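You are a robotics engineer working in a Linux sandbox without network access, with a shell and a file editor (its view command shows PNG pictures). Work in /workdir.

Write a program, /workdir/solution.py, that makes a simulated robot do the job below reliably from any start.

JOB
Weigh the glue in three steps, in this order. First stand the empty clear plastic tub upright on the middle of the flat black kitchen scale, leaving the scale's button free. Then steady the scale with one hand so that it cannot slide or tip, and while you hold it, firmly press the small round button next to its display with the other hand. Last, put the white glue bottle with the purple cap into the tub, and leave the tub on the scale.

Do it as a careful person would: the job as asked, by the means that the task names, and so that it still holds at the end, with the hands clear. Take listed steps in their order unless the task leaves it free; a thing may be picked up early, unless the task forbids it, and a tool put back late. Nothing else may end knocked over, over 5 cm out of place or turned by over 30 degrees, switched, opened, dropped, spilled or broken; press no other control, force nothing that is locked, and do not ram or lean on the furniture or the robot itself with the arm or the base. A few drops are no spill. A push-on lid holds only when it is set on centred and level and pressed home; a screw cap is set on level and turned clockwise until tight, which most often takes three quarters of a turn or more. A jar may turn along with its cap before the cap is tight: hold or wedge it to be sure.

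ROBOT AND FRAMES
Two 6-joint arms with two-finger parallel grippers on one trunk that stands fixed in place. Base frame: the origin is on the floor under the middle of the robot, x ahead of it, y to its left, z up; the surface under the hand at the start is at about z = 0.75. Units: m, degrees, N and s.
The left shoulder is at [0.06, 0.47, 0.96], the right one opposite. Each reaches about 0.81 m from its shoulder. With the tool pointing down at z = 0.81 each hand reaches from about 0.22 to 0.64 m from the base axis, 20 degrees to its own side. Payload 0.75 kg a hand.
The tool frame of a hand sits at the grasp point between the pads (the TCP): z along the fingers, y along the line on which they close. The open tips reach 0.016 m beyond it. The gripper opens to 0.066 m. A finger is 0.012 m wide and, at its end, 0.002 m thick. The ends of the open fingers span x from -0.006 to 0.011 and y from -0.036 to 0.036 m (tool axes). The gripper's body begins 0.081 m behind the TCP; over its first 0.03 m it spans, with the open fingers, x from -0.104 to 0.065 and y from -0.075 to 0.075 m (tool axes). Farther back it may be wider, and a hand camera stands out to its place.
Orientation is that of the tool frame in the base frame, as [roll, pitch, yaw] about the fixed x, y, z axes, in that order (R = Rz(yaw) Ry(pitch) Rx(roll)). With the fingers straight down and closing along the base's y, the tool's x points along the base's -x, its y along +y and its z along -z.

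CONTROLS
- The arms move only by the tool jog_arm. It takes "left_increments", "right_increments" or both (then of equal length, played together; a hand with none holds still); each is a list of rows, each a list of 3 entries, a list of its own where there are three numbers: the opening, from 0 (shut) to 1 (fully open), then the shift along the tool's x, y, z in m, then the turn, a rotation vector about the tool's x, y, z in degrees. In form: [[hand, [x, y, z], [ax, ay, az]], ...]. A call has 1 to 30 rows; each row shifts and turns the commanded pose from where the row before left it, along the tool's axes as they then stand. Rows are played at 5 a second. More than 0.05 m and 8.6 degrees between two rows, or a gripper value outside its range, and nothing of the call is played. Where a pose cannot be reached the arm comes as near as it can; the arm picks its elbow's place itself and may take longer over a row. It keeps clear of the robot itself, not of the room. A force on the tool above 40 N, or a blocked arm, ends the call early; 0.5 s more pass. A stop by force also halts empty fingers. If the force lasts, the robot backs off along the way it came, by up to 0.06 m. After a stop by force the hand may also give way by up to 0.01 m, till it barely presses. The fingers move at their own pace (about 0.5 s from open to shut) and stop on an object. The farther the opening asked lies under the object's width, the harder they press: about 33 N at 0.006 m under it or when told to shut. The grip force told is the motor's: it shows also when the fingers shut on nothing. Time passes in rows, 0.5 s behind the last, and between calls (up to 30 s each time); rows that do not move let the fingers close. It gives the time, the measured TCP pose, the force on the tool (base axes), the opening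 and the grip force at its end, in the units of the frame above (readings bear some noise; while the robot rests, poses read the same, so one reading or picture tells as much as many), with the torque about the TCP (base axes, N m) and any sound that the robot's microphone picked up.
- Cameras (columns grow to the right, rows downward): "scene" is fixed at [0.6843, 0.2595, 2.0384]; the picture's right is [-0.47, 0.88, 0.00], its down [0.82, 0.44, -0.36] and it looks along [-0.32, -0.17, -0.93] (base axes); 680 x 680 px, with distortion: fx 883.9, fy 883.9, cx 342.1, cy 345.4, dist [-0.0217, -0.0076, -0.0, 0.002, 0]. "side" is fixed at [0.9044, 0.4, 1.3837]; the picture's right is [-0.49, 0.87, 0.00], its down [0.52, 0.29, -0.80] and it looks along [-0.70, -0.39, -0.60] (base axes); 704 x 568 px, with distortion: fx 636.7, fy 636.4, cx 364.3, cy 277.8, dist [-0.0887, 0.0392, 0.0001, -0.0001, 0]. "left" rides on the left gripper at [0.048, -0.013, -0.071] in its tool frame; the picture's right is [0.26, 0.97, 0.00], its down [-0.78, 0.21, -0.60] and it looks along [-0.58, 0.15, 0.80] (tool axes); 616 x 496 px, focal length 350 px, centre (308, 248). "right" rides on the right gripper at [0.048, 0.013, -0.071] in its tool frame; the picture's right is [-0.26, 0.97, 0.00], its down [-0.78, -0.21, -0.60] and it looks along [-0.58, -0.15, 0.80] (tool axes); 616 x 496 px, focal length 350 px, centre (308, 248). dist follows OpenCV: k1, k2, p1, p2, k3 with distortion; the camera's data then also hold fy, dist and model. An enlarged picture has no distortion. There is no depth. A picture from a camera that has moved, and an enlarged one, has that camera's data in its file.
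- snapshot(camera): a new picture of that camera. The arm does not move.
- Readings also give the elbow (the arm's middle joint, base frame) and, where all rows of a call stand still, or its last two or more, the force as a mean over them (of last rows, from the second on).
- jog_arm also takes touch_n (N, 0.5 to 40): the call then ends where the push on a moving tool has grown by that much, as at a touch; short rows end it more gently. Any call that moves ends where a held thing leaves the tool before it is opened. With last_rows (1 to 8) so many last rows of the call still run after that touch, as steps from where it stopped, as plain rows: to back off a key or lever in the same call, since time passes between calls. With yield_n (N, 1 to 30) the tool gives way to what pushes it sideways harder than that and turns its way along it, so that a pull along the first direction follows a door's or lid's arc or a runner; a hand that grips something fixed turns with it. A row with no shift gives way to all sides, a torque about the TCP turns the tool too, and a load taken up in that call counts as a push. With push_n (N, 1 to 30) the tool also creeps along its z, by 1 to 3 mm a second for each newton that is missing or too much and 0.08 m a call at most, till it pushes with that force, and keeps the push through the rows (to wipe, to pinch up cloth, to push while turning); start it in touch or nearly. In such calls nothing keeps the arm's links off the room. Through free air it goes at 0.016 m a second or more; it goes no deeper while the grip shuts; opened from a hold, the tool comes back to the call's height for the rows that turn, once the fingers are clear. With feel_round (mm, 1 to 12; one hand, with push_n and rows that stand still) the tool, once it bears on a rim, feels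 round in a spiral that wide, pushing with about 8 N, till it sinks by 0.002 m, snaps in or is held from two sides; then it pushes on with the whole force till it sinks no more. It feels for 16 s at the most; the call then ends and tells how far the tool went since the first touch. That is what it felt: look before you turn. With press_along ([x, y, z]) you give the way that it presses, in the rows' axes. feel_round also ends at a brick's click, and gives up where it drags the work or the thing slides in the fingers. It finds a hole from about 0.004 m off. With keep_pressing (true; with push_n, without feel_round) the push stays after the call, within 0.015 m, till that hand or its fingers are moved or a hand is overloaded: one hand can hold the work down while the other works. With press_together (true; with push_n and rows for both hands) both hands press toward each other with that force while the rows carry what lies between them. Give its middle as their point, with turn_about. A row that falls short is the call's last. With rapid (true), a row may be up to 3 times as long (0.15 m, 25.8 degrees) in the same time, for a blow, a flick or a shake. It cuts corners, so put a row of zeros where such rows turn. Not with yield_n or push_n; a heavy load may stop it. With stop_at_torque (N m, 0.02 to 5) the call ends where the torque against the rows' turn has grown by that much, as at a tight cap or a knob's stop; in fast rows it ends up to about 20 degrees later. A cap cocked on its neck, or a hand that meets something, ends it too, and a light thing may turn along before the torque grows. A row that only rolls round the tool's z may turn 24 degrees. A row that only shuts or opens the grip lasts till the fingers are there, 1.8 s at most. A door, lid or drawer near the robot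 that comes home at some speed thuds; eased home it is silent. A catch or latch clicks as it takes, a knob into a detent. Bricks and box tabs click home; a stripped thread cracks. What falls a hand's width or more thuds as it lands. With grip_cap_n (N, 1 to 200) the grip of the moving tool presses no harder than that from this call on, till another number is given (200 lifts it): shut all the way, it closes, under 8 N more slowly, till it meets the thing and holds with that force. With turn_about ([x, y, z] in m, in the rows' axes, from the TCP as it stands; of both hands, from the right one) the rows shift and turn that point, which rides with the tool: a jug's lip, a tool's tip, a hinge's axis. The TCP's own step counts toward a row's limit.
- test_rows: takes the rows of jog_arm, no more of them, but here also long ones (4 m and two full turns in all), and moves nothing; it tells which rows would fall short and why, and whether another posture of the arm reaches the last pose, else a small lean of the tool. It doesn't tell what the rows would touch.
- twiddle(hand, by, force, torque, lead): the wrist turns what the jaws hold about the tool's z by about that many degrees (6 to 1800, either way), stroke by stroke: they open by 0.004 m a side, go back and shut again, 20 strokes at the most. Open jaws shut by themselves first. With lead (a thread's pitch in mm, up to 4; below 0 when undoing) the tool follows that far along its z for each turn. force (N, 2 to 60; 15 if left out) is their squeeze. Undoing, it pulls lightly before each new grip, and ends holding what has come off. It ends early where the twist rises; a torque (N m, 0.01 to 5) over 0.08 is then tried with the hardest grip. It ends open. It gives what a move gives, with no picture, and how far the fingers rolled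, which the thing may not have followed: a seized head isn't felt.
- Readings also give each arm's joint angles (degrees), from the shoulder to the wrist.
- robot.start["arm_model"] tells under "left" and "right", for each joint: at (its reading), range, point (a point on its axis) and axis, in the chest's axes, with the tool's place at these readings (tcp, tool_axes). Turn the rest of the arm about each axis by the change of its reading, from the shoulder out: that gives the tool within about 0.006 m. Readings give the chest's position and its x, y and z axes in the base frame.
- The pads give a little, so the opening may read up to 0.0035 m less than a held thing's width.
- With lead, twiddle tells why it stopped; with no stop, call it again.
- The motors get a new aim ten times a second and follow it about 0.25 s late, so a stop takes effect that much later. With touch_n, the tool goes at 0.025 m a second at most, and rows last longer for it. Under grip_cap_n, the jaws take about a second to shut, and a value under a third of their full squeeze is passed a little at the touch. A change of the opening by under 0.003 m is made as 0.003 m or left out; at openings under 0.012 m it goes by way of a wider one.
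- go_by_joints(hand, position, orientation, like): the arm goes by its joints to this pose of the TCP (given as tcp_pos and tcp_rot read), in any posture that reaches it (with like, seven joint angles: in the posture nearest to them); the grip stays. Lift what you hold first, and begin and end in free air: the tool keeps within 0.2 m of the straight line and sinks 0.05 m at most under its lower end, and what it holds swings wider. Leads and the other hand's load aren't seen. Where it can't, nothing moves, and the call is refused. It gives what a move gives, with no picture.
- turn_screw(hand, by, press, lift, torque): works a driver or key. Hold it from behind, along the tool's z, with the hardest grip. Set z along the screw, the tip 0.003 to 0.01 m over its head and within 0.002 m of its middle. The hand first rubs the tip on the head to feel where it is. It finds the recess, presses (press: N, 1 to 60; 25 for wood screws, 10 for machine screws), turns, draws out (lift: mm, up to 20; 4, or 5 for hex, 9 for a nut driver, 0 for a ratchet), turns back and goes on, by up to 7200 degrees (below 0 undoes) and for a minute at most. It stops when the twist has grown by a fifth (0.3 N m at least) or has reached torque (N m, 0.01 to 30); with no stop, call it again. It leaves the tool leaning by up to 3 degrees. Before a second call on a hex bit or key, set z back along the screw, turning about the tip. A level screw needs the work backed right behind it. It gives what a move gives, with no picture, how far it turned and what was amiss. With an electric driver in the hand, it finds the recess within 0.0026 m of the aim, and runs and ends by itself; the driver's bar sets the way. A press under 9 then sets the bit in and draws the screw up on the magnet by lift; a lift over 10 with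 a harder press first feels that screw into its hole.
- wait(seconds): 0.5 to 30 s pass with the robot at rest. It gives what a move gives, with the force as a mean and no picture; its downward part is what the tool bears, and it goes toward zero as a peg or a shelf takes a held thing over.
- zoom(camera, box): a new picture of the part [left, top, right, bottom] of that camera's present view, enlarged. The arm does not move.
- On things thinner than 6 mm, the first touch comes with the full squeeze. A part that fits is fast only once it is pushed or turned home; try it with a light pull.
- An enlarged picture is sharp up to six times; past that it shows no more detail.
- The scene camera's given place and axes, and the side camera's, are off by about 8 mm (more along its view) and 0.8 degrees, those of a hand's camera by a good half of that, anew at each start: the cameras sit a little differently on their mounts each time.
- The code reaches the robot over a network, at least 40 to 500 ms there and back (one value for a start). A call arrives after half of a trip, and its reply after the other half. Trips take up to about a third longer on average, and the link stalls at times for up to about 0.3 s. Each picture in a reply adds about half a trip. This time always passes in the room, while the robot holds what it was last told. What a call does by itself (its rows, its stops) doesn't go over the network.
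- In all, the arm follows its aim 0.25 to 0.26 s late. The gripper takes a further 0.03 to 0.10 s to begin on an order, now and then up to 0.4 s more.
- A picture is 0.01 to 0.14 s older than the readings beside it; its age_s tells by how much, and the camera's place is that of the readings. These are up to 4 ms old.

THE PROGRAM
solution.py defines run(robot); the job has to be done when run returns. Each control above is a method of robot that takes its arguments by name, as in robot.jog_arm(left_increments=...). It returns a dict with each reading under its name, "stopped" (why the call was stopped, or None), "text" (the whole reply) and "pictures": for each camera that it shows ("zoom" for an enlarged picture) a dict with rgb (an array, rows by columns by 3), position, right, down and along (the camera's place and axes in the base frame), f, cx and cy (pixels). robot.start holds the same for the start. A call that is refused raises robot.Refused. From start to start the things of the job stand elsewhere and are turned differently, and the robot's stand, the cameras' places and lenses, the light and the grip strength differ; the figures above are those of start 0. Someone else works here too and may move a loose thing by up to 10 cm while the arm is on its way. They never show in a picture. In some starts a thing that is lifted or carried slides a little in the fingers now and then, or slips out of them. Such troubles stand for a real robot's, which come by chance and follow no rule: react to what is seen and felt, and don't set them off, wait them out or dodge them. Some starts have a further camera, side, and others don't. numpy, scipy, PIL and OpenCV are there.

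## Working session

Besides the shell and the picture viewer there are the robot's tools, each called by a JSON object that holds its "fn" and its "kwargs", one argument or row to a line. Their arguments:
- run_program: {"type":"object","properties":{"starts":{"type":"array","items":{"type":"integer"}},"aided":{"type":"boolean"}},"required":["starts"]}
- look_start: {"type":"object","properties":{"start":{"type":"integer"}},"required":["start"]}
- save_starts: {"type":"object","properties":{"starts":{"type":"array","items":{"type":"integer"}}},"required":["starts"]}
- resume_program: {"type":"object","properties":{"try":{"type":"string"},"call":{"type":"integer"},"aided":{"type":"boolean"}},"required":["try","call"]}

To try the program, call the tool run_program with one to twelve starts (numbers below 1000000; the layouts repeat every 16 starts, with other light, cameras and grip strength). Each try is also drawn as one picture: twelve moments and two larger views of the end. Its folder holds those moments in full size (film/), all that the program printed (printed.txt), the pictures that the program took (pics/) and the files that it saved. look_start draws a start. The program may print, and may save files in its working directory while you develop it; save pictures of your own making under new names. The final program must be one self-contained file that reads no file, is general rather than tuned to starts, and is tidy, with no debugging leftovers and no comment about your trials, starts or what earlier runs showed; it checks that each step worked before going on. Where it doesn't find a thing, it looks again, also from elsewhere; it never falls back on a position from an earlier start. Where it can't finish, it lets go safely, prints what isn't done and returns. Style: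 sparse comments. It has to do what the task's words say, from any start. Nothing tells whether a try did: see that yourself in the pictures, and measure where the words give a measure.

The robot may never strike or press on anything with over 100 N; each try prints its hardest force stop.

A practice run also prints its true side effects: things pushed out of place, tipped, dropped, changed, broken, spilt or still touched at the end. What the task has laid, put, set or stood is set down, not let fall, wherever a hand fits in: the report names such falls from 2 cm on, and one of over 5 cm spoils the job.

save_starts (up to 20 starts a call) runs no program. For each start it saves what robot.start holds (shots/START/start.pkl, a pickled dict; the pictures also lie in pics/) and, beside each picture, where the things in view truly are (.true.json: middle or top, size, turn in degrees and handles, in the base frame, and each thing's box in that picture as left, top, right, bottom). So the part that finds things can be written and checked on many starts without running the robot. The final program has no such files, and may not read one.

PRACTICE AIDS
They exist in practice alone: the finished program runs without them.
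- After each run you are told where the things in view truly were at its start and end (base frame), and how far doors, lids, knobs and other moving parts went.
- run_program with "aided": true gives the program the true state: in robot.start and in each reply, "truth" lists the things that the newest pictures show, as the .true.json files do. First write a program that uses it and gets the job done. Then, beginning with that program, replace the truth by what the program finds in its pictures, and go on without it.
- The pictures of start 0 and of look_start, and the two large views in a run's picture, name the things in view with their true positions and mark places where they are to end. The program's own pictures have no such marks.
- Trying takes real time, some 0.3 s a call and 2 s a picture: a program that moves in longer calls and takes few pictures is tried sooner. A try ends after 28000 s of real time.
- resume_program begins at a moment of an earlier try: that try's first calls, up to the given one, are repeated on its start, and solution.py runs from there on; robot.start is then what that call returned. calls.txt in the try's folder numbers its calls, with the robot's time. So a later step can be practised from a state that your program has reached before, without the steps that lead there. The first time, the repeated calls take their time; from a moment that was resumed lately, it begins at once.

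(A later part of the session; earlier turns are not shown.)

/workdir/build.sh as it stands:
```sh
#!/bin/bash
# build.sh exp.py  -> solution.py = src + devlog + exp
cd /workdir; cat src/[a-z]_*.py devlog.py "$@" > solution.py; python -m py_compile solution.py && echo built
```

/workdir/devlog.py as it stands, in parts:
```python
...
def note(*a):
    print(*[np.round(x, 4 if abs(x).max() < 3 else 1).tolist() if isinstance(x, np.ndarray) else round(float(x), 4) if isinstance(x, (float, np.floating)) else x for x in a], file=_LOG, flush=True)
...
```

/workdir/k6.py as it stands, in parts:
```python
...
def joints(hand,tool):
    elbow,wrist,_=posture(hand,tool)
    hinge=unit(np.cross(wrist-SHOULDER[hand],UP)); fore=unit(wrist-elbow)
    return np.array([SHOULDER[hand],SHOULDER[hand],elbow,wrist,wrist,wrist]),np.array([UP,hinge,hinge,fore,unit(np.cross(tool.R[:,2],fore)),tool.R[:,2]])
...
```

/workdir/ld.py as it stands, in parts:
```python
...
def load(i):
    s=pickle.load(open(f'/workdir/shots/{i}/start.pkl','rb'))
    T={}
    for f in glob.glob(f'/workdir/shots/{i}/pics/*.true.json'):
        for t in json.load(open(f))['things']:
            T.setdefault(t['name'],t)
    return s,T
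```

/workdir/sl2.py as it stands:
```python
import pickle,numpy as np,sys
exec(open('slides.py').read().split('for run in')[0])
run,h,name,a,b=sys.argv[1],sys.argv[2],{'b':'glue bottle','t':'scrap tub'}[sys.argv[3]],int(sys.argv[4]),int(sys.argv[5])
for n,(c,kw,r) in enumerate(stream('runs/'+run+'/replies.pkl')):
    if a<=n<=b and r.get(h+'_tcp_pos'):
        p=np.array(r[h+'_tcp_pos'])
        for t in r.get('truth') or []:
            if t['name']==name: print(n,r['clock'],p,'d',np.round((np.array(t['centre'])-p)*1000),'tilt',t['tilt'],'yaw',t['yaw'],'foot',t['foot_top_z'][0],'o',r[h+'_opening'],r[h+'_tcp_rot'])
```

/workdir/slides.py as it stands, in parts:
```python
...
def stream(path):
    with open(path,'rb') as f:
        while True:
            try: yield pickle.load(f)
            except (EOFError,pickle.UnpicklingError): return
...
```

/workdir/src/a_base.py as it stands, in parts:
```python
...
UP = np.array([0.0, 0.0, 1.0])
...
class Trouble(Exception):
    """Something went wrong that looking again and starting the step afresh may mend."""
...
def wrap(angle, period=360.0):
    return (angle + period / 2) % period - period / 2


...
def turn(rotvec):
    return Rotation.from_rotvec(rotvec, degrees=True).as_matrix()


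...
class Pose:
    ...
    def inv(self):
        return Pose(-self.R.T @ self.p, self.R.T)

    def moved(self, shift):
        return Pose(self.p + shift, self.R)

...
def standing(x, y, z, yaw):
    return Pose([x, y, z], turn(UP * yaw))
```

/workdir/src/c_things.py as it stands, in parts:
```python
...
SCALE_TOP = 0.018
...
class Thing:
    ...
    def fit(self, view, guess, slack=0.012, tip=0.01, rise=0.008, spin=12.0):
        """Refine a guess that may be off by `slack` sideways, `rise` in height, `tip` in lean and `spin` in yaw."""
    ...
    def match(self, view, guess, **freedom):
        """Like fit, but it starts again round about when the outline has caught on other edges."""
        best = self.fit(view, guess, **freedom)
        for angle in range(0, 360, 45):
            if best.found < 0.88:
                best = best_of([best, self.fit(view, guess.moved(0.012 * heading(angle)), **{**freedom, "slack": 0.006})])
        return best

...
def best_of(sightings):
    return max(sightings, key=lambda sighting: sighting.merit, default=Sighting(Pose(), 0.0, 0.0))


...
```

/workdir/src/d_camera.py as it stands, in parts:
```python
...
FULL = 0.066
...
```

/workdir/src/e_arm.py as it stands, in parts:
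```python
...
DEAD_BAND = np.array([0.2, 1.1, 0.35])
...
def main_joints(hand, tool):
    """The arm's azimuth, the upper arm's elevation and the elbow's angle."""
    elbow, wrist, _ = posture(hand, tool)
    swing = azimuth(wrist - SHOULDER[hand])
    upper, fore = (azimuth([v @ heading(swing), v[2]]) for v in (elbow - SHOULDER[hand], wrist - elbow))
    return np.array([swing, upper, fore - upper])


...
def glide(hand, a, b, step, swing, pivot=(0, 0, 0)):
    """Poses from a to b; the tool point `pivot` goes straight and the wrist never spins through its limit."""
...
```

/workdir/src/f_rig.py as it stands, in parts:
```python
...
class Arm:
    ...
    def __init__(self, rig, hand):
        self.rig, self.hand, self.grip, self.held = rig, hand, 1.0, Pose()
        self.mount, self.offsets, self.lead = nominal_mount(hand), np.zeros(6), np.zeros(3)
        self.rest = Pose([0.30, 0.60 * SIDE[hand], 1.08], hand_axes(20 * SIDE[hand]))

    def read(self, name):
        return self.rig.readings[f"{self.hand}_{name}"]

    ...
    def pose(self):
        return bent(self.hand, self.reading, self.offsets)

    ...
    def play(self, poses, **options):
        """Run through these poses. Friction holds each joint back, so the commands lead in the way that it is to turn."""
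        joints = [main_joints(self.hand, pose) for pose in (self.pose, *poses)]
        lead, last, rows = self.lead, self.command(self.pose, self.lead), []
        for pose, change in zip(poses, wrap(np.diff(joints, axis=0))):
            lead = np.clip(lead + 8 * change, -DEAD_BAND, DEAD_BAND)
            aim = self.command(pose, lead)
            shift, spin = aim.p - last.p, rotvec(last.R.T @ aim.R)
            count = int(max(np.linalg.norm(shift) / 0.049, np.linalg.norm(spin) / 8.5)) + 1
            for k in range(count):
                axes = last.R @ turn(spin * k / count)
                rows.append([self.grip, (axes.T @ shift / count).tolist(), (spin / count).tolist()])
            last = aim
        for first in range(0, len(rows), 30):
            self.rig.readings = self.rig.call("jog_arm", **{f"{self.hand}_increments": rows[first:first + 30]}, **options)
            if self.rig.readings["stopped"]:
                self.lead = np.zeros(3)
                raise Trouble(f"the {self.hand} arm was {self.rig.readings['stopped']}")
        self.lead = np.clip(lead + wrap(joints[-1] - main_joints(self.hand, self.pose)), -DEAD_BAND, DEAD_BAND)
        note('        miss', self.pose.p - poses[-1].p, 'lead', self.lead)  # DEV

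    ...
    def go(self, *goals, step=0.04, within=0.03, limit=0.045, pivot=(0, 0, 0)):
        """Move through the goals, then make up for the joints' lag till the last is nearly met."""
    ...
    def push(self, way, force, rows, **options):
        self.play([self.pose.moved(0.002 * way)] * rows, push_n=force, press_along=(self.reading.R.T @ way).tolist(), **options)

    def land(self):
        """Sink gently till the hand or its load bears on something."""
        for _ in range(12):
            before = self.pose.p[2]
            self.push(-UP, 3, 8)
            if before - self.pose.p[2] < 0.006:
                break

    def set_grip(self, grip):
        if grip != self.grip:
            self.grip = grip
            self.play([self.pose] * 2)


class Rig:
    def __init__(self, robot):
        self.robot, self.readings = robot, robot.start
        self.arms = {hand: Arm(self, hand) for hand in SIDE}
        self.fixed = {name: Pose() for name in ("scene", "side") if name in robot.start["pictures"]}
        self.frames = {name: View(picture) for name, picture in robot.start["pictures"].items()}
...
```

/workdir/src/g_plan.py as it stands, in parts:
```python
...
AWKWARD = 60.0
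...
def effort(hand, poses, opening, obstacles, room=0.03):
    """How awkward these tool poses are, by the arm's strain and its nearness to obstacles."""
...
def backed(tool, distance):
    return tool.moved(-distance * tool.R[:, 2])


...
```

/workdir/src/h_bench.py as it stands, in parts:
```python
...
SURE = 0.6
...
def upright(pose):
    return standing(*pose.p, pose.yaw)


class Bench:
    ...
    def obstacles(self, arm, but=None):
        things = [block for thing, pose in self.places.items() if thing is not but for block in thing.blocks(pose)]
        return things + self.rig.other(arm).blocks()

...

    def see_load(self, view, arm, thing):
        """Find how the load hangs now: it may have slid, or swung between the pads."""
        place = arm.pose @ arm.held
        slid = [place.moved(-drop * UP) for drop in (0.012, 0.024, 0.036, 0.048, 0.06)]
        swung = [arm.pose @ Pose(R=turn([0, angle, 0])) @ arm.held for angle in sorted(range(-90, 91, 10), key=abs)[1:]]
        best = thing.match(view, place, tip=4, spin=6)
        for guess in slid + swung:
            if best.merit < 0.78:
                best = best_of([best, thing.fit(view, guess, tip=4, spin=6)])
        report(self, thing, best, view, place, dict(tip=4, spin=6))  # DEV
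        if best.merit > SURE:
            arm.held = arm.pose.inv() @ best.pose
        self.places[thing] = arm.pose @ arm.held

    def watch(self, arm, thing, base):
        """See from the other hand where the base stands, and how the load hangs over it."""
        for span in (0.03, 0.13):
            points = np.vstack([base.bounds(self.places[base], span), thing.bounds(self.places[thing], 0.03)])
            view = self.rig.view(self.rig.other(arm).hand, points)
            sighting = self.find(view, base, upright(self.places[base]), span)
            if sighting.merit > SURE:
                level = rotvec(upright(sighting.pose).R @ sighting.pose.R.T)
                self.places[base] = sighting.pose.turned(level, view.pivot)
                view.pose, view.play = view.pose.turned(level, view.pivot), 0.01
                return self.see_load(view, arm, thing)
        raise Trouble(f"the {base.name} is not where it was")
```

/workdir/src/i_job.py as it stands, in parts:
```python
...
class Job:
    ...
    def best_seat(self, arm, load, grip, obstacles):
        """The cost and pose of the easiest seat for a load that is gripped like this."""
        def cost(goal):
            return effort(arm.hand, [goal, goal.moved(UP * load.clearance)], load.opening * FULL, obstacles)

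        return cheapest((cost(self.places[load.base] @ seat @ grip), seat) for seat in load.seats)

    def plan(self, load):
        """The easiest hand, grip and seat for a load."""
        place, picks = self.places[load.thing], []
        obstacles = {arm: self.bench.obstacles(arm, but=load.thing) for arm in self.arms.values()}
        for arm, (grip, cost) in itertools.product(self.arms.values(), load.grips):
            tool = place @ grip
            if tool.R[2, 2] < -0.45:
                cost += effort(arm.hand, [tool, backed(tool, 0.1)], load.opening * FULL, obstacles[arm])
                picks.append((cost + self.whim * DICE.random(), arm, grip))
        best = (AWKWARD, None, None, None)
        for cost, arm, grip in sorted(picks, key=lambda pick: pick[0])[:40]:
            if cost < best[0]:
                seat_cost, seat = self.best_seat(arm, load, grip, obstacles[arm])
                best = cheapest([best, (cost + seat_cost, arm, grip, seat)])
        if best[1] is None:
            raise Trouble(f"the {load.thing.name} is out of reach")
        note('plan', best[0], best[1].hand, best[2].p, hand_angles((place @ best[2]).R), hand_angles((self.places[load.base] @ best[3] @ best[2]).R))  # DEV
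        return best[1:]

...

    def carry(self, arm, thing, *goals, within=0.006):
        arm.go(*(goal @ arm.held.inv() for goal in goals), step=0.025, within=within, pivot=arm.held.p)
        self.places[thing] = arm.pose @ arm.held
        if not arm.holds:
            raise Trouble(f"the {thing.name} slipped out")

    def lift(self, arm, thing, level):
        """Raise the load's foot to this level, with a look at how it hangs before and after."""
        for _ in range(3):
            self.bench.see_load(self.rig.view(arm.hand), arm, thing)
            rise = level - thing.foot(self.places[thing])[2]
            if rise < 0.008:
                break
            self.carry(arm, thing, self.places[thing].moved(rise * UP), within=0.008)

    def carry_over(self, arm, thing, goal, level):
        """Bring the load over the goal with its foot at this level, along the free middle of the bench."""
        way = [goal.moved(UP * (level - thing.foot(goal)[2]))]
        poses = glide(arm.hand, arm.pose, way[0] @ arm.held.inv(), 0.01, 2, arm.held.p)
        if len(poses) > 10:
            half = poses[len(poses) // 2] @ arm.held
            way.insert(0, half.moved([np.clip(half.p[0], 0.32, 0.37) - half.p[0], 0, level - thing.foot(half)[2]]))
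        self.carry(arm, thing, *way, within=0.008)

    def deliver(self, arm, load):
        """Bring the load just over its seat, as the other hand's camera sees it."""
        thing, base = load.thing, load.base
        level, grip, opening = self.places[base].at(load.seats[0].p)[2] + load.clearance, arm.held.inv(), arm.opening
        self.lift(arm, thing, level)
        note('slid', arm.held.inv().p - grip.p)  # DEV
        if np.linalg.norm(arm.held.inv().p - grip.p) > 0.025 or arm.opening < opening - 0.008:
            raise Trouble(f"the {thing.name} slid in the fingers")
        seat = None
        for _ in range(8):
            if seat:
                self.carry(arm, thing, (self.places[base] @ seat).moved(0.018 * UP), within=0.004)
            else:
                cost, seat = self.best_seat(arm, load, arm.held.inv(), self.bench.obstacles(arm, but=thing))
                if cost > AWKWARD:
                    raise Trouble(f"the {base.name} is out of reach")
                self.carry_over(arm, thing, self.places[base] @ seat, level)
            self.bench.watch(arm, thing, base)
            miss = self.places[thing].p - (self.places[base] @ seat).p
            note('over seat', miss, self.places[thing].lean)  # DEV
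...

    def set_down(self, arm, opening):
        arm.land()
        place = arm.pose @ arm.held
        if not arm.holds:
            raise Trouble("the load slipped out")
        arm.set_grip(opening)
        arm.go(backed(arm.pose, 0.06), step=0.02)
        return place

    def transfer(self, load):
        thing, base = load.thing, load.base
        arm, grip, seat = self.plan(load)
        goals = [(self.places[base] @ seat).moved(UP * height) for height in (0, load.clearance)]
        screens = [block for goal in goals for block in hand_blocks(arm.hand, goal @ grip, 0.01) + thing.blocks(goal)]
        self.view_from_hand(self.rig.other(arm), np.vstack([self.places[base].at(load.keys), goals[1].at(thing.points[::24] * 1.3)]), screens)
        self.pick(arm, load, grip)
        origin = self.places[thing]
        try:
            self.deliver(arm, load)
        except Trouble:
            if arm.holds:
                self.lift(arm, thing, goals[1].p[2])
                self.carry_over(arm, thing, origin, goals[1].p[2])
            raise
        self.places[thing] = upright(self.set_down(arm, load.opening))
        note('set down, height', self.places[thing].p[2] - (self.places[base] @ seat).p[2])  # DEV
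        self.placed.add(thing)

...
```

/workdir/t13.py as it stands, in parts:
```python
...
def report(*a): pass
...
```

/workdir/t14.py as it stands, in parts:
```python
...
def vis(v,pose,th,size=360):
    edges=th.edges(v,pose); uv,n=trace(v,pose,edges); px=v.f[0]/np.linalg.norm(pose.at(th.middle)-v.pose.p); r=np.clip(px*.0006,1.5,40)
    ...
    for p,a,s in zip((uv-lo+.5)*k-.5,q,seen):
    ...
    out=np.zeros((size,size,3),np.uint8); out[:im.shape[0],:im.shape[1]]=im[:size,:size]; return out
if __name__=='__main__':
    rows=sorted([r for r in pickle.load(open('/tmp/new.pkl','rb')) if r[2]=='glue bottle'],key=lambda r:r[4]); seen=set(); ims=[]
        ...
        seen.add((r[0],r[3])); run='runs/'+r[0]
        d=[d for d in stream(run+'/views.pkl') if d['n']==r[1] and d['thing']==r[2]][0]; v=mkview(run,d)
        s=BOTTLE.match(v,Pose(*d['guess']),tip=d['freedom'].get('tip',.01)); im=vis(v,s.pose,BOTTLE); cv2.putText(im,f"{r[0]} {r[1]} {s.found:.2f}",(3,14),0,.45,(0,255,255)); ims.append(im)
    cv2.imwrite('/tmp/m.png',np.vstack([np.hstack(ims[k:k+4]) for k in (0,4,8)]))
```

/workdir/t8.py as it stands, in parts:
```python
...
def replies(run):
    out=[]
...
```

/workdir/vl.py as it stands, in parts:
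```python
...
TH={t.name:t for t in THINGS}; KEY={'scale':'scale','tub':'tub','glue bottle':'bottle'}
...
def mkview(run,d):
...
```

```bash
cd /workdir && python sl2.py 015_start5 right b 34 46; python tr.py 015_start5 39 46 -a -m; python sl2.py 015_start21 right b 126 137; python - <<'E'
exec(open('slides.py').read().split('for run in')[0])
for n,(c,kw,r) in enumerate(stream('runs/015_start5/replies.pkl')):
    if n in (41,42): print(n,np.round(kw['right_increments'][0][1:],4).tolist(),np.round(kw['right_increments'][1][1:],4).tolist(),np.round(kw['press_along'],2),r['right_joint angles'])
    if n in (39,40,43): print(n,r['right_joint angles'])
E
```

```text
34 47.9 [ 0.3335 -0.1971  0.8279] d [-3. -2. 10.] tilt 0 yaw -85.0 foot 0.75 o 0.0409 [-179.1, 41.2, -85.1]
35 49.5 [ 0.3314 -0.2005  0.9345] d [-1. -2.  4.] tilt 0 yaw -86.0 foot 0.852 o 0.0409 [-179.6, 40.6, -84.8]
36 50.5 [ 0.3331 -0.2487  0.9415] d [-1. -2.  4.] tilt 0 yaw -86.0 foot 0.858 o 0.0406 [-178.9, 40.8, -84.3]
37 51.7 [ 0.328  -0.1817  0.9368] d [-1. -1.  5.] tilt 0 yaw -85.0 foot 0.854 o 0.0406 [-179.9, 40.4, -84.0]
38 52.9 [ 0.3345 -0.2477  0.9426] d [-2. -2.  4.] tilt 0 yaw -87.0 foot 0.859 o 0.0406 [-179.0, 41.1, -85.0]
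39 53.9 [ 0.3296 -0.2012  0.937 ] d [-1. -2.  5.] tilt 0 yaw -86.0 foot 0.854 o 0.0406 [-179.8, 40.6, -84.4]
40 55.0 [ 0.3335 -0.1977  0.8905] d [-2. -2.  5.] tilt 0 yaw -87.0 foot 0.807 o 0.0406 [-179.2, 40.7, -84.8]
41 57.2 [ 0.3332 -0.1969  0.8756] d [-1. -2.  4.] tilt 0 yaw -87.0 foot 0.793 o 0.0406 [-179.3, 40.8, -85.0]
42 59.4 [ 0.3255 -0.1997  0.8458] d [-2. -2.  4.] tilt 2 yaw -86.0 foot 0.762 o 0.0406 [177.6, 40.0, -86.7]
43 61.6 [ 0.3221 -0.2018  0.8337] d [-2. -2.  4.] tilt 4 yaw -87.0 foot 0.75 o 0.0406 [175.6, 39.6, -88.4]
44 63.8 [ 0.3201 -0.203   0.8339] d [-2. -2.  4.] tilt 4 yaw -87.0 foot 0.749 o 0.0409 [174.3, 39.1, -89.1]
45 65.9 [ 0.3198 -0.2033  0.8337] d [-7. -2.  4.] tilt 1 yaw -87.0 foot 0.75 o 0.0658 [174.3, 39.0, -89.0]
46 67.1 [ 0.3247 -0.2413  0.8799] d [-13.  36. -43.] tilt 0 yaw -87.0 foot 0.75 o 0.0658 [173.4, 38.3, -90.1]
  #39  r2 t 53.9 [.3296 -.2012 .937] F[-9.4 -6.8 -1.6] o0.0406
        miss [-.0023 -.0017 -.0021] lead [.2 -1.0613 .35]
  #40  r2 t 55.0 [.3335 -.1977 .8905] F[2.6 -1.4 4.3] o0.0406
        miss [.0011 .0012 .0015] lead [-.0439 -1.1 -.35]
  #41  r8 push_n=3 t 57.2 [.3332 -.1969 .8756] F[2.1 -.9 4.0] o0.0406
        miss [-.0005 .0006 -.0129] lead [-.1614 .8162 .3378]
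  #42  r8 push_n=3 t 59.4 [.3255 -.1997 .8458] F[2.7 .0 4.3] o0.0406
        miss [-.008 -.003 -.0277] lead [-.2 1.1 .35]
  #43  r8 push_n=3 t 61.6 [.3221 -.2018 .8337] F[3.7 -.6 7.0] o0.0406
        miss [-.0035 -.0022 -.0101] lead [-.0627 .4233 .2858]
  #44  r8 push_n=3 t 63.8 [.3201 -.203 .8339] F[3.8 2.9 6.6] o0.0409
        miss [-.0019 -.0011 .0022] lead [-.0254 -1.1 -.2835]
  #45  r2 t 65.9 [.3198 -.2033 .8337] F[-.2 1.1 1.0] o0.0658
        miss [-.0003 -.0003 -.0002] lead [-.0338 -1.1 -.2676]
  #46  r3 t 67.1 [.3247 -.2413 .8799] F[2.0 2.6 -8.3] o0.0658
        miss [-.0008 -.0008 -.0013] lead [-.2 1.1 .35]
126 188.3 [ 0.2805 -0.2187  0.8283] d [-4. -4.  9.] tilt 0 yaw -93.0 foot 0.75 o 0.0659 [-179.6, 40.7, -87.2]
127 189.6 [ 0.2801 -0.2195  0.8284] d [-3. -4. 10.] tilt 0 yaw -92.0 foot 0.75 o 0.041 [-179.3, 40.4, -86.7]
128 191.2 [ 0.2796 -0.2224  0.9362] d [ -2.  -2. -55.] tilt 1 yaw -91.0 foot 0.793 o 0.0285 [-179.7, 40.3, -87.0]
129 192.3 [ 0.2792 -0.2684  0.94  ] d [ -2.  -2. -56.] tilt 1 yaw -91.0 foot 0.796 o 0.0285 [-179.9, 40.4, -87.6]
130 193.6 [ 0.2751 -0.203   0.936 ] d [ -3.  -1. -55.] tilt 2 yaw -89.0 foot 0.792 o 0.0285 [178.8, 39.9, -86.9]
131 194.9 [ 0.2798 -0.2696  0.9435] d [ -2.  -1. -55.] tilt 1 yaw -91.0 foot 0.8 o 0.0285 [-179.1, 40.5, -87.0]
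132 196.1 [ 0.2765 -0.2215  0.9389] d [ -2.  -2. -56.] tilt 1 yaw -90.0 foot 0.795 o 0.0285 [-179.6, 40.2, -86.2]
133 197.4 [ 0.2813 -0.2156  0.8932] d [ -3.  -2. -55.] tilt 3 yaw -90.0 foot 0.749 o 0.0285 [-179.8, 41.2, -87.1]
134 199.7 [ 0.2812 -0.2159  0.893 ] d [ -3.  -2. -55.] tilt 2 yaw -90.0 foot 0.749 o 0.0285 [-179.9, 41.1, -87.3]
135 201.8 [ 0.2812 -0.2155  0.8933] d [ -7.  -5. -55.] tilt 0 yaw -90.0 foot 0.75 o 0.0659 [-179.6, 41.2, -87.0]
136 203.0 [ 0.281  -0.2551  0.9406] d [  -7.   35. -104.] tilt 0 yaw -90.0 foot 0.75 o 0.0659 [-179.1, 41.1, -86.6]
137 207.9 [ 0.3015 -0.5986  1.078 ] d [ -27.  379. -241.] tilt 0 yaw -90.0 foot 0.75 o 0.0659 [178.1, -1.3, 162.0]
39 [26.3, 1.4, 0.0, 123.1, 50.9, 51.5, -100.8]
40 [26.7, 7.8, 0.0, 125.9, 58.0, 45.1, -110.6]
41 [[0.0013, -0.0, 0.0015], [0.0073, -0.0069, 0.0018]] [[0.0, 0.0, 0.0], [0.0, 0.0, 0.0]] [0.65 0.01 0.76] [26.9, 10.0, 0.0, 126.7, 60.9, 43.5, -114.2]
42 [[0.0134, 0.0072, 0.0111], [-1.8216, 0.9806, 1.5692]] [[0.0, 0.0, 0.0], [0.0, 0.0, 0.0]] [0.65 0.01 0.76] [26.9, 14.3, 0.0, 128.0, 64.1, 42.3, -118.6]
43 [26.8, 16.2, 0.0, 128.4, 65.1, 42.1, -119.5]
```

```bash
cd /workdir && python - <<'E'
p='src/h_bench.py'; s=open(p).read()
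old=s[s.index('    def see_load('):s.index('    def watch(')]
new='''    def see_load(self, view, arm, thing):
        """Find how the load hangs now: it may have slid, or swung between the pads."""
        place = arm.pose @ arm.held
        slid = [place.moved(-drop * UP) for drop in np.arange(0.015, 0.1, 0.015)]
        swung = [arm.pose @ Pose(R=turn([0, angle, 0])) @ arm.held for angle in range(-90, 91, 10) if angle]
        best = thing.match(view, place, tip=4, spin=8)
        if best.merit < 0.72:
            other = best_of(thing.fit(view, guess, tip=4, spin=8) for guess in slid + swung)
            best = other if other.merit > best.merit + 0.1 else best
        report(self, thing, best, view, place, dict(tip=4, spin=8))  # DEV
        if best.merit > SURE:
            self.places[thing], arm.held = best.pose, arm.pose.inv() @ best.pose

'''
s=s.replace(old,new); open(p,'w').write(s)

p='src/f_rig.py'; s=open(p).read()
s=s.replace('''        self.lead = np.clip(lead + wrap(joints[-1] - main_joints(self.hand, self.pose)), -DEAD_BAND, DEAD_BAND)
''','''        lag = 0 if "push_n" in options else wrap(joints[-1] - main_joints(self.hand, self.pose))
        self.lead = np.clip(lead + lag, -DEAD_BAND, DEAD_BAND)
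''')
s=s.replace('''        for _ in range(12):
            before = self.pose.p[2]
            self.push(-UP, 3, 8)
''','''        for _ in range(16):
            before = self.pose.p[2]
            self.push(-UP, 3, 10)
''')
s=s.replace('''self.rig, self.hand, self.grip, self.held = rig, hand, 1.0, Pose()
''','''self.rig, self.hand = rig, hand
        self.grip, self.width, self.held = 1.0, FULL, Pose()
''')
s=s.replace('''            self.play([self.pose] * 2)
''','''            self.play([self.pose] * 2)
            self.width = self.opening

    def has_slid(self):
        """Whether the fingers have come onto a thinner part of the load since this was last asked."""
        before, self.width = self.width, min(self.width, self.opening)
        return self.width < before - 0.006
''')
open(p,'w').write(s)

p='src/i_job.py'; s=open(p).read()
old=s[s.index('    def lift('):s.index('    def set_down(')]
new='''    def lift(self, arm, thing, level):
        place = upright(arm.pose @ arm.held)
        if place.p[2] < level - 0.008:
            self.carry(arm, thing, place.moved(UP * (level - place.p[2])), within=0.008)

    def carry_over(self, arm, thing, goal, level):
        """Bring the load over the goal with its foot at this level, along the free middle of the bench."""
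        self.lift(arm, thing, level)
        way = [(standing(*goal.p[:2], level, goal.yaw), 0.008)]
        poses = glide(arm.hand, arm.pose, way[0][0] @ arm.held.inv(), 0.01, 2, arm.held.p)
        if len(poses) > 10:
            half = poses[len(poses) // 2] @ arm.held
            way.insert(0, (standing(np.clip(half.p[0], 0.32, 0.37), half.p[1], level, half.yaw), 0.02))
        for place, within in way:
            if arm.has_slid():
                raise Trouble(f"the {thing.name} slid in the fingers")
            self.carry(arm, thing, place, within=within)

    def deliver(self, arm, load, level):
        """Bring the load just over its seat, as the other hand's camera sees it."""
        thing, base, miss = load.thing, load.base, np.ones(3)
        for _ in range(8):
            if np.linalg.norm(miss[:2]) > 0.02:
                cost, seat = self.best_seat(arm, load, arm.held.inv(), self.bench.obstacles(arm, but=thing))
                if cost > AWKWARD:
                    raise Trouble(f"the {base.name} is out of reach")
                self.carry_over(arm, thing, self.places[base] @ seat, level)
            else:
                self.carry(arm, thing, (self.places[base] @ seat).moved(0.016 * UP), within=0.004)
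            self.bench.watch(arm, thing, base)
            miss = self.places[thing].p - (self.places[base] @ seat).p
            note('over seat', miss, self.places[thing].lean)  # DEV
            if np.linalg.norm(miss[:2]) < 0.006 and miss[2] < 0.025 and self.places[thing].lean < 5:
                return
        raise Trouble(f"the {thing.name} will not hang over its place")

'''
s=s.replace(old,new)
s=s.replace("self.deliver(arm, load)","self.deliver(arm, load, goals[1].p[2])")
s=s.replace('''                self.lift(arm, thing, goals[1].p[2])
''','')
s=s.replace('''    def carry(self, arm, thing, *goals, within=0.006):
        arm.go(*(goal @ arm.held.inv() for goal in goals), step=0.025''','''    def carry(self, arm, thing, goal, within):
        arm.go(goal @ arm.held.inv(), step=0.025''')
s=s.replace('''                cost += effort(arm.hand, [tool, backed(tool, 0.1)], load.opening * FULL, obstacles[arm])
''','''                lifted = upright(place).moved(UP * (SCALE_TOP + load.clearance)) @ grip
                cost += effort(arm.hand, [tool, backed(tool, 0.1), lifted], load.opening * FULL, obstacles[arm])
''')
open(p,'w').write(s)
E
./build.sh; python t9.py | grep plan
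```

```text
built
0 [ 0.367 -0.275] 103 plan 4.2386 right [0.    0.    0.078] [95. 40.  0.] [36. 40.  0.]
1 [ 0.404 -0.382] -91 plan 2.2197 right [0.    0.    0.078] [89. 40. -0.] [26. 40.  0.]
2 [ 0.498 -0.24 ] -115 plan 0.2844 right [0.    0.    0.078] [65. 40. -0.] [18. 40. -0.]
3 [ 0.443 -0.348] -144 plan 4.9331 right [0.    0.    0.078] [44. 40.  0.] [-16.  40.   0.]
4 [ 0.531 -0.203] -136 plan 12.2182 right [0.    0.    0.078] [60. 47. -0.] [17. 47. -0.]
5 [ 0.331 -0.2  ] -85 plan 1.5579 right [0.    0.    0.078] [95. 40. -0.] [-0. 40.  0.]
6 [ 0.468 -0.146] 28 plan 14.3292 right [0.    0.    0.078] [20. 40.  0.] [ 8. 40.  0.]
7 [ 0.351 -0.273] 123 plan 12.0644 right [0.    0.    0.078] [-49.  40.   0.] [25. 40. -0.]
8 [ 0.42  -0.311] 93 plan 2.0813 right [0.    0.    0.078] [85. 40.  0.] [-15.  40.   0.]
9 [ 0.42  -0.223] 169 plan 5.7675 right [0.    0.    0.078] [153.  40.   0.] [-22.  40.   0.]
10 [ 0.255 -0.251] -80 plan 10.4725 right [0.    0.    0.078] [116.  40.  -0.] [-4. 40.  0.]
11 [ 0.387 -0.247] 165 plan 8.0975 right [0.    0.    0.078] [-15.  40.   0.] [ 4. 40.  0.]
12 [ 0.467 -0.214] -143 plan 7.643 right [0.    0.    0.078] [61. 40.  0.] [-14.  40.   0.]
13 [ 0.407 -0.141] -157 plan 3.4299 right [0.    0.    0.078] [15. 40. -0.] [-0. 40.  0.]
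14 [ 0.404 -0.09 ] 19 plan 21.5444 right [0.    0.    0.139] [ 4. 45. -0.] [84. 45.  0.]
15 [ 0.288 -0.348] 41 plan 23.2493 right [0.    0.    0.139] [86. 45.  0.] [71. 45. -0.]
```

{"fn": "run_program", "kwargs": {
  "starts": [0,1,3,4,6,7,14,15],
  "aided": true
}}

```text
start 0: the program ran to its end; ended at 198 s after 115 calls; force stops 0; side effects: none; picture: runs/016_start0/film.png
truly, at the start (base frame, m): scrap tub middle [0.39, 0.328, 0.785], turned -180.0 degrees; kitchen scale pan top [0.389, -0.01, 0.768], turned -46.0 degrees; kitchen scale middle [0.376, -0.022, 0.759], turned -46.0 degrees; kitchen scale tare button middle [0.352, -0.121, 0.769], slid to -0.0 (shut 0.0, open 0.002); glue bottle middle [0.367, -0.275, 0.837], turned 103.0 degrees; foam flower middle [0.756, -0.067, 0.791], turned 90.0 degrees; foam flower middle [0.759, -0.146, 0.791], turned 90.0 degrees; foam tulip middle [0.771, -0.095, 0.807], turned 90.0 degrees; foam offcut middle [0.628, 0.133, 0.789], turned 2.0 degrees; foam offcut middle [0.672, 0.128, 0.823], turned 94.0 degrees; foam flower middle [0.761, -0.224, 0.791], turned 90.0 degrees; foam offcut middle [0.681, 0.122, 0.806], turned 67.0 degrees; foam flower middle [0.785, -0.016, 0.791], turned 90.0 degrees
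truly, at the end (base frame, m): scrap tub middle [0.389, -0.008, 0.803], turned -47.0 degrees; kitchen scale pan top [0.389, -0.01, 0.768], turned -46.0 degrees; kitchen scale middle [0.376, -0.022, 0.759], turned -46.0 degrees; kitchen scale tare button middle [0.352, -0.121, 0.769], slid to -0.0 (shut 0.0, open 0.002); glue bottle middle [0.388, -0.005, 0.859], turned 28.0 degrees; unpainted foam flower head middle [0.47, 0.711, 0.759], turned 104.0 degrees; pencil middle [0.45, -0.84, 0.754], turned 96.0 degrees; wooden box lid middle [0.65, -0.526, 0.819], turned to -0.0 degrees (shut 0.0, open 100.0)
truly, parts that move: kitchen scale tare button slides from 0 (shut) to 2 (open) mm: -0 at the start, -0 to 2 on the way, -0 at the end; wooden box lid turns from 0 (shut) to 100 (open) degrees: -0 at the start, -0 to -0 on the way, -0 at the end
Done.

start 1: the program ran to its end; ended at 363 s after 223 calls; force stops 0; side effects: none; picture: runs/016_start1/film.png
truly, at the start (base frame, m): scrap tub middle [0.397, 0.257, 0.785], turned -43.0 degrees; kitchen scale pan top [0.45, -0.021, 0.768], turned -64.0 degrees; kitchen scale middle [0.434, -0.029, 0.759], turned -64.0 degrees; kitchen scale tare button middle [0.381, -0.116, 0.769], slid to -0.0 (shut 0.0, open 0.002); glue bottle middle [0.404, -0.382, 0.837], turned -91.0 degrees
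truly, at the end (base frame, m): scrap tub middle [0.451, -0.025, 0.803], turned -64.0 degrees; kitchen scale pan top [0.45, -0.021, 0.768], turned -63.0 degrees; kitchen scale middle [0.434, -0.029, 0.759], turned -63.0 degrees; kitchen scale tare button middle [0.382, -0.117, 0.769], slid to -0.0 (shut 0.0, open 0.002); glue bottle middle [0.451, -0.014, 0.859], turned -154.0 degrees
truly, parts that move: kitchen scale tare button slides from 0 (shut) to 2 (open) mm: -0 at the start, -0 to 2 on the way, -0 at the end; wooden box lid turns from 0 (shut) to 100 (open) degrees: -0 at the start, -0 to -0 on the way, -0 at the end
Looking again, as the glue bottle will not hang over its place.
Looking again, as the glue bottle will not hang over its place.
Done.

start 3: the program ran to its end; ended at 216 s after 142 calls; force stops 0; side effects: none; picture: runs/016_start3/film.png
truly, at the start (base frame, m): scrap tub middle [0.432, 0.276, 0.785], turned 50.0 degrees; kitchen scale pan top [0.416, -0.01, 0.768], turned -114.0 degrees; kitchen scale middle [0.4, -0.003, 0.759], turned -114.0 degrees; kitchen scale tare button middle [0.299, -0.019, 0.769], slid to -0.0 (shut 0.0, open 0.002); glue bottle middle [0.443, -0.348, 0.837], turned -144.0 degrees; foam offcut middle [0.679, 0.251, 0.819], turned 96.0 degrees; foam offcut middle [0.678, 0.133, 0.789], turned 2.0 degrees
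truly, at the end (base frame, m): scrap tub middle [0.419, -0.012, 0.803], turned 67.0 degrees; kitchen scale pan top [0.417, -0.011, 0.768], turned -114.0 degrees; kitchen scale middle [0.4, -0.003, 0.759], turned -114.0 degrees; kitchen scale tare button middle [0.299, -0.019, 0.769], slid to -0.0 (shut 0.0, open 0.002); glue bottle middle [0.424, -0.025, 0.859], turned 160.0 degrees; pencil middle [0.5, -0.84, 0.754], turned 96.0 degrees
truly, parts that move: kitchen scale tare button slides from 0 (shut) to 2 (open) mm: -0 at the start, -0 to 2 on the way, -0 at the end; wooden box lid turns from 0 (shut) to 100 (open) degrees: -0 at the start, -0 to -0 on the way, -0 at the end
Looking again, as the glue bottle slid in the fingers.
Done.

start 4: the program ran to its end; ended at 187 s after 119 calls; force stops 0; side effects: none; picture: runs/016_start4/film.png
truly, at the start (base frame, m): scrap tub middle [0.415, 0.27, 0.785], turned -68.0 degrees; kitchen scale pan top [0.495, 0.052, 0.768], turned -89.0 degrees; kitchen scale middle [0.477, 0.052, 0.759], turned -89.0 degrees; kitchen scale tare button middle [0.392, -0.004, 0.769], slid to -0.0 (shut 0.0, open 0.002); glue bottle middle [0.531, -0.203, 0.837], turned -136.0 degrees; foam offcut middle [0.678, 0.083, 0.789], turned 3.0 degrees
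truly, at the end (base frame, m): scrap tub middle [0.497, 0.051, 0.803], turned -91.0 degrees; kitchen scale pan top [0.495, 0.052, 0.768], turned -89.0 degrees; kitchen scale middle [0.477, 0.052, 0.759], turned -89.0 degrees; kitchen scale tare button middle [0.392, -0.004, 0.769], slid to -0.0 (shut 0.0, open 0.002); glue bottle middle [0.498, 0.051, 0.859], turned 179.0 degrees; pot of red poster paint middle [0.35, 0.66, 0.771], turned 90.0 degrees; flat paint brush middle [0.425, 0.74, 0.755], turned 92.0 degrees
truly, parts that move: kitchen scale tare button slides from 0 (shut) to 2 (open) mm: -0 at the start, -0 to 2 on the way, -0 at the end; wooden box lid turns from 0 (shut) to 100 (open) degrees: -0 at the start, -0 to -0 on the way, -0 at the end
Done.

start 6: the program ran to its end; ended at 175 s after 120 calls; force stops 0; side effects: none; picture: runs/016_start6/film.png
truly, at the start (base frame, m): scrap tub middle [0.378, 0.343, 0.785], turned 110.0 degrees; kitchen scale pan top [0.412, 0.016, 0.768], turned -89.0 degrees; kitchen scale middle [0.394, 0.016, 0.759], turned -89.0 degrees; kitchen scale tare button middle [0.309, -0.041, 0.769], slid to -0.0 (shut 0.0, open 0.002); glue bottle middle [0.468, -0.146, 0.837], turned 28.0 degrees; foam offcut middle [0.629, 0.301, 0.819], turned 96.0 degrees; foam flower middle [0.759, -0.096, 0.791], turned 90.0 degrees; foam offcut middle [0.628, 0.183, 0.789], turned 2.0 degrees; foam flower middle [0.756, -0.017, 0.791], turned 90.0 degrees; foam offcut middle [0.654, 0.278, 0.81], turned 144.0 degrees; foam tulip middle [0.771, -0.045, 0.807], turned 90.0 degrees; foam offcut middle [0.672, 0.178, 0.823], turned 94.0 degrees; foam flower middle [0.761, -0.174, 0.791], turned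 90.0 degrees; foam offcut middle [0.642, 0.367, 0.786], turned 65.0 degrees; foam offcut middle [0.681, 0.172, 0.806], turned 67.0 degrees
truly, at the end (base frame, m): scrap tub middle [0.412, 0.013, 0.803], turned 91.0 degrees; kitchen scale pan top [0.412, 0.016, 0.768], turned -89.0 degrees; kitchen scale middle [0.394, 0.016, 0.759], turned -89.0 degrees; kitchen scale tare button middle [0.31, -0.041, 0.769], slid to -0.0 (shut 0.0, open 0.002); glue bottle middle [0.413, 0.019, 0.859], turned 18.0 degrees; pencil middle [0.45, -0.79, 0.754], turned 96.0 degrees; pen pot middle [0.32, -0.91, 0.799], turned 90.0 degrees
truly, parts that move: kitchen scale tare button slides from 0 (shut) to 2 (open) mm: -0 at the start, -0 to 2 on the way, -0 at the end; wooden box lid turns from 0 (shut) to 100 (open) degrees: -0 at the start, -0 to -0 on the way, -0 at the end
Done.

start 7: the program ran to its end; ended at 180 s after 122 calls; force stops 0; side effects: none; picture: runs/016_start7/film.png
truly, at the start (base frame, m): scrap tub middle [0.384, 0.287, 0.785], turned -2.0 degrees; kitchen scale pan top [0.408, 0.068, 0.768], turned -103.0 degrees; kitchen scale middle [0.39, 0.072, 0.759], turned -103.0 degrees; kitchen scale tare button middle [0.294, 0.038, 0.769], slid to -0.0 (shut 0.0, open 0.002); glue bottle middle [0.351, -0.273, 0.837], turned 123.0 degrees; foam offcut middle [0.679, 0.301, 0.819], turned 96.0 degrees; foam offcut middle [0.678, 0.183, 0.789], turned 2.0 degrees; foam offcut middle [0.704, 0.278, 0.81], turned 144.0 degrees; foam offcut middle [0.722, 0.178, 0.823], turned 94.0 degrees; foam flower middle [0.809, -0.096, 0.791], turned 90.0 degrees; foam flower middle [0.806, -0.017, 0.791], turned 90.0 degrees
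truly, at the end (base frame, m): scrap tub middle [0.408, 0.063, 0.803], turned -104.0 degrees; kitchen scale pan top [0.408, 0.068, 0.768], turned -103.0 degrees; kitchen scale middle [0.39, 0.072, 0.759], turned -103.0 degrees; kitchen scale tare button middle [0.294, 0.037, 0.769], slid to -0.0 (shut 0.0, open 0.002); glue bottle middle [0.41, 0.063, 0.859], turned -180.0 degrees; pot of red poster paint middle [0.35, 0.76, 0.771], turned 90.0 degrees; pot of green poster paint middle [0.35, 0.85, 0.771], turned 90.0 degrees; unpainted foam flower head middle [0.52, 0.761, 0.759], turned 104.0 degrees; flat paint brush middle [0.425, 0.84, 0.755], turned 92.0 degrees; pencil middle [0.5, -0.79, 0.754], turned 96.0 degrees; pen pot middle [0.37, -0.91, 0.799], turned 90.0 degrees
truly, parts that move: kitchen scale tare button slides from 0 (shut) to 2 (open) mm: -0 at the start, -0 to 2 on the way, -0 at the end; wooden box lid turns from 0 (shut) to 100 (open) degrees: -0 at the start, -0 to -0 on the way, -0 at the end
Done.

start 14: the program ran to its end; ended at 167 s after 123 calls; force stops 0; side effects: none; picture: runs/016_start14/film.png
truly, at the start (base frame, m): scrap tub middle [0.374, 0.397, 0.785], turned 100.0 degrees; kitchen scale pan top [0.379, 0.064, 0.768], turned -96.0 degrees; kitchen scale middle [0.361, 0.066, 0.759], turned -96.0 degrees; kitchen scale tare button middle [0.27, 0.021, 0.769], slid to -0.0 (shut 0.0, open 0.002); glue bottle middle [0.404, -0.09, 0.837], turned 19.0 degrees; foam offcut middle [0.629, 0.301, 0.819], turned 96.0 degrees; foam offcut middle [0.654, 0.279, 0.81], turned 144.0 degrees; foam offcut middle [0.628, 0.183, 0.789], turned 3.0 degrees; foam offcut middle [0.672, 0.179, 0.823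], turned 94.0 degrees; foam offcut middle [0.642, 0.367, 0.786], turned 65.0 degrees; foam offcut middle [0.681, 0.172, 0.806], turned 67.0 degrees
truly, at the end (base frame, m): scrap tub middle [0.383, 0.065, 0.803], turned -96.0 degrees; kitchen scale pan top [0.379, 0.064, 0.768], turned -96.0 degrees; kitchen scale middle [0.361, 0.066, 0.759], turned -96.0 degrees; kitchen scale tare button middle [0.27, 0.02, 0.769], slid to -0.0 (shut 0.0, open 0.002); glue bottle middle [0.383, 0.067, 0.859], turned 98.0 degrees; pot of red poster paint middle [0.3, 0.76, 0.771], turned 90.0 degrees; unpainted foam flower head middle [0.469, 0.761, 0.759], turned 104.0 degrees; pot of green poster paint middle [0.3, 0.85, 0.771], turned 90.0 degrees; pencil middle [0.45, -0.79, 0.754], turned 96.0 degrees; flat paint brush middle [0.375, 0.84, 0.755], turned 92.0 degrees; pen pot middle [0.32, -0.91, 0.799], turned 90.0 degrees; unpainted foam flower head middle [0.469, 0.86, 0.759], turned 74.0 degrees
truly, parts that move: kitchen scale tare button slides from 0 (shut) to 2 (open) mm: -0 at the start, -0 to 2 on the way, -0 at the end; wooden box lid turns from 0 (shut) to 100 (open) degrees: -0 at the start, -0 to -0 on the way, -0 at the end
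Done.

start 15: the program ran to its end; ended at 186 s after 118 calls; force stops 0; side effects: none; picture: runs/016_start15/film.png
truly, at the start (base frame, m): scrap tub middle [0.38, 0.292, 0.785], turned -176.0 degrees; kitchen scale pan top [0.449, 0.035, 0.77], turned -109.0 degrees; kitchen scale middle [0.432, 0.041, 0.761], turned -109.0 degrees; kitchen scale tare button middle [0.333, 0.018, 0.771], slid to -0.0 (shut 0.0, open 0.002); glue bottle middle [0.288, -0.348, 0.837], turned 41.0 degrees; foam offcut middle [0.629, 0.201, 0.819], turned 96.0 degrees; foam offcut middle [0.628, 0.083, 0.789], turned 3.0 degrees; foam offcut middle [0.654, 0.179, 0.81], turned 144.0 degrees
truly, at the end (base frame, m): scrap tub middle [0.451, 0.029, 0.805], turned 70.0 degrees; kitchen scale pan top [0.449, 0.035, 0.77], turned -109.0 degrees; kitchen scale middle [0.432, 0.041, 0.761], turned -109.0 degrees; kitchen scale tare button middle [0.333, 0.017, 0.771], slid to -0.0 (shut 0.0, open 0.002); glue bottle middle [0.45, 0.03, 0.861], turned -19.0 degrees; pot of red poster paint middle [0.3, 0.66, 0.771], turned 90.0 degrees; pot of green poster paint middle [0.3, 0.75, 0.771], turned 90.0 degrees; flat paint brush middle [0.375, 0.74, 0.755], turned 92.0 degrees; unpainted foam flower head middle [0.469, 0.661, 0.759], turned 104.0 degrees; unpainted foam flower head middle [0.469, 0.76, 0.759], turned 74.0 degrees; tumbler middle [0.31, 0.86, 0.796], turned 90.0 degrees; foam stem middle [0.546, 0.741, 0.755], turned 90.0 degrees; wooden box lid middle [0.65, -0.576, 0.819], turned to -0.0 degrees (shut 0.0, open 100.0)
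truly, parts that move: kitchen scale tare button slides from 0 (shut) to 2 (open) mm: -0 at the start, -0 to 2 on the way, -0 at the end; wooden box lid turns from 0 (shut) to 100 (open) degrees: -0 at the start, -0 to -0 on the way, -0 at the end
Done.
```

```bash
cd /workdir; mkdir -p src_v2 && cp src/* src_v2/; python slides.py 016; python tr.py 016_start1 85 135; grep -h "^      |" runs/016*/trace.txt | grep -v "heard: click$" | cut -c1-170 | head
```

```text
016_start0 
   #37 l tub o3.3 F33: 4/3 1/3 4/3 3/1 3/1 3/2 2/1 
   #98 r tle o41.8 F33: 1/0 2/1 3/1 1/1 2/1 1/1
016_start1 
   #38 l tub o3.1 F33: 6/3 20/9(o4 F33) 21/8(o4 F33) 20/1(o4 F33) 20/2(o4 F33) 21/3(o4 F33) 20/3(o4 F33) 
   #99 r tle o40.9 F33: 3/1 4/1 3/2 7/1 7/4 7/4 7/4 7/4 7/2 7/3 7/1 8/1 8/3 8/2 7/2 7/3 7/2 3/2 4/3 4/3 3/3 3/3 3/3 3/3 3/3 2/3 1/3 2/3 2/3 
   #152 r tle o41.4 F33: 3/1 6/2 9/0 8/4 8/4 8/5 7/4 8/2 8/4 8/2 8/1 8/3 9/3 8/1 8/3 8/3 9/2 4/2 10/4 9/4 9/4 10/4 10/5 9/5 9/5 8/5 8/5 8/5 8/4 
   #206 r tle o44.0 F33: 4/2 4/2 6/1 7/2 7/2 7/2
016_start14 
   #37 l tub o2.7 F25: 2/1 6/6(o3 F25) 9/8 8/2 8/1 8/0 8/0(o3 F25) 
   #99 r tle o28.5 F24: 4/2(o28 F25) 4/1 9/2 12/3(o27 F25) 11/1 11/1 10/1 10/1 11/1 11/0 10/0(o27 F25) 10/0
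016_start15 
   #37 l tub o3.1 F31: 1/2 5/3 6/4 6/1 6/1 6/0 
   #99 r tle o28.1 F30: 2/3 6/3 6/2 7/2 6/2 6/1 6/1 7/1 6/1
016_start3 
   #35 l tub o2.8 F32: 3/2 5/3 5/2 5/2 4/1 4/1 4/1 4/0 4/0 
   #100 r tle o41.2 F33: 67/1(o29 F33) 67/1(o29 F33) 67/1(o29 F32) 67/1(o29 F33) 68/1(o29 F33) 68/1(o29 F33) 68/1(o29 F33) 68/1(o29 F33) 
   #124 r tle o41.4 F33: 6/1 10/1 6/1 6/2 5/1 6/1 6/1
016_start4 
   #37 l tub o3.3 F33: 1/3 1/3 3/3 3/1 3/1 4/2 3/2 
   #99 r tle o43.2 F32: 2/0 2/1 4/2 6/0 6/4 5/1 5/0 5/0
016_start6 
   #37 l tub o3.0 F34: 1/2 2/4 3/3 3/1 4/2 3/1 3/1 3/1 3/1 
   #103 r tle o42.9 F34: 1/1 1/1 0/1 2/0 1/0 2/0
016_start7 
   #39 l tub o3.1 F33: 1/2 6/2 11/2 10/1 10/1 11/0 
   #102 r tle o41.8 F33: 2/1 5/1 10/1 10/1 10/1 10/1 10/0 10/2 9/1
tub on scale [.0031 .0171 .018] 179.1427
bottle in tub [-.3056 .1993 -.018] .0036
plan 2.2211 right [.0 .0 .078] [88.6 40.0 .0] [25.8 40.0 -.0]
 94 right bot [.407 -.379 .836] yaw 88 lean 1.9 f0.82 s0.91 err [3 3 -1] yaw -1 tt0
 96 right bot [.405 -.382 .837] yaw 89 lean .7 f0.83 s0.84 err [1 0 0] yaw 0 tt0
 98 right bot [.405 -.383 .837] yaw 89 lean .8 f0.69 s0.53 err [1 -1 0] yaw -0 tt0
 104 left tub [.453 -.025 .806] yaw 116 lean .8 f0.79 s0.83 err [2 0 3] yaw -0 tt0
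 104 left bot [.456 -.026 .959] yaw 24 lean 5.4 f0.81 s0.66 err [1 -7 -1] yaw -1 tt1
over seat [.0081 -.0109 .0996] 5.388
 109 left tub [.452 -.025 .807] yaw 116 lean .7 f0.79 s0.70 err [1 0 4] yaw -0 tt0
 109 left bot [.446 -.012 .878] yaw 28 lean 2.8 f0.82 s0.61 err [-2 5 3] yaw 0 tt4
over seat [-.0043 .0145 .0184] 2.7691
 111 left tub [.452 -.025 .807] yaw 116 lean .7 f0.75 s0.70 err [1 0 4] yaw -0 tt0
 111 left bot [.452 -.035 .869] yaw 25 lean 1.6 f0.80 s0.59 err [2 -8 -5] yaw 0 tt2
over seat [.0017 -.0149 .0093] 1.6263
 113 left tub [.452 -.025 .807] yaw 116 lean .7 f0.78 s0.69 err [1 0 4] yaw -0 tt0
 113 left bot [.447 -.013 .884] yaw 25 lean 1.9 f0.85 s0.63 err [-1 4 2] yaw -1 tt3
over seat [-.0024 .0126 .0239] 1.9375
 116 left tub [.452 -.025 .807] yaw 116 lean .8 f0.76 s0.71 err [1 0 4] yaw -0 tt0
 116 left bot [.452 -.036 .867] yaw 26 lean 2.0 f0.81 s0.61 err [2 -8 -5] yaw 0 tt1
over seat [.001 -.0162 .0076] 2.0238
 118 left tub [.452 -.025 .807] yaw 116 lean .7 f0.77 s0.70 err [1 0 4] yaw -0 tt0
 118 left bot [.445 -.012 .882] yaw 28 lean 1.4 f0.83 s0.61 err [-2 5 3] yaw 2 tt3
over seat [-.0044 .0123 .0221] 1.4477
 120 left tub [.453 -.025 .807] yaw 116 lean .7 f0.75 s0.70 err [2 0 4] yaw -0 tt0
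 120 left bot [.454 -.034 .871] yaw 23 lean 1.3 f0.79 s0.62 err [1 -7 -4] yaw -1 tt2
over seat [.004 -.0129 .0115] 1.3415
 123 left tub [.453 -.025 .807] yaw 116 lean .7 f0.76 s0.69 err [2 0 4] yaw -0 tt0
 123 left bot [.447 -.01 .882] yaw 27 lean 2.0 f0.82 s0.64 err [-2 4 2] yaw 1 tt3
over seat [-.0023 .0159 .0228] 2.0078
TROUBLE the bot will not hang over its place
```

```bash
cd /workdir && cat > t16.py <<'E'
exec(open('t14.py').read().split("if __name__")[0])
run='runs/'+sys.argv[1]; ims=[]
for d in stream(run+'/views.pkl'):
    if str(d['n']) in sys.argv[3:] and sys.argv[2] in d['thing']:
        v=mkview(run,d); im=vis(v,Pose(*d['got'][:2]),TH[d['thing']],480); cv2.putText(im,f"{d['n']} {d['got'][2]:.2f}",(3,14),0,.45,(0,255,255)); ims.append(im)
cv2.imwrite('/tmp/m.png',np.hstack(ims))
E
python t16.py 016_start1 bottle 109 111 113; python sl2.py 016_start1 right b 107 116
```

```text
107 166.1 [ 0.4566 -0.0235  0.8569] d [-9.  8. 14.] tilt 4 yaw -152.0 foot 0.781 o 0.0409 [174.5, 41.1, -156.1]
108 167.0 [ 0.4566 -0.024   0.8611] d [-9.  7. 14.] tilt 4 yaw -152.0 foot 0.786 o 0.0409 [174.4, 41.1, -156.1]
110 168.6 [ 0.4592 -0.0352  0.8592] d [-8.  8. 14.] tilt 2 yaw -155.0 foot 0.785 o 0.0409 [177.6, 40.2, -156.4]
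112 170.5 [ 0.4566 -0.025   0.8665] d [-9.  7. 14.] tilt 3 yaw -154.0 foot 0.792 o 0.0409 [176.3, 41.0, -156.8]
114 172.1 [ 0.4618 -0.0338  0.8622] d [-9.  8. 14.] tilt 1 yaw -153.0 foot 0.788 o 0.0409 [178.1, 40.1, -154.6]
115 173.0 [ 0.4587 -0.0361  0.8574] d [-9.  8. 15.] tilt 1 yaw -154.0 foot 0.784 o 0.0409 [178.4, 39.8, -154.8]
```

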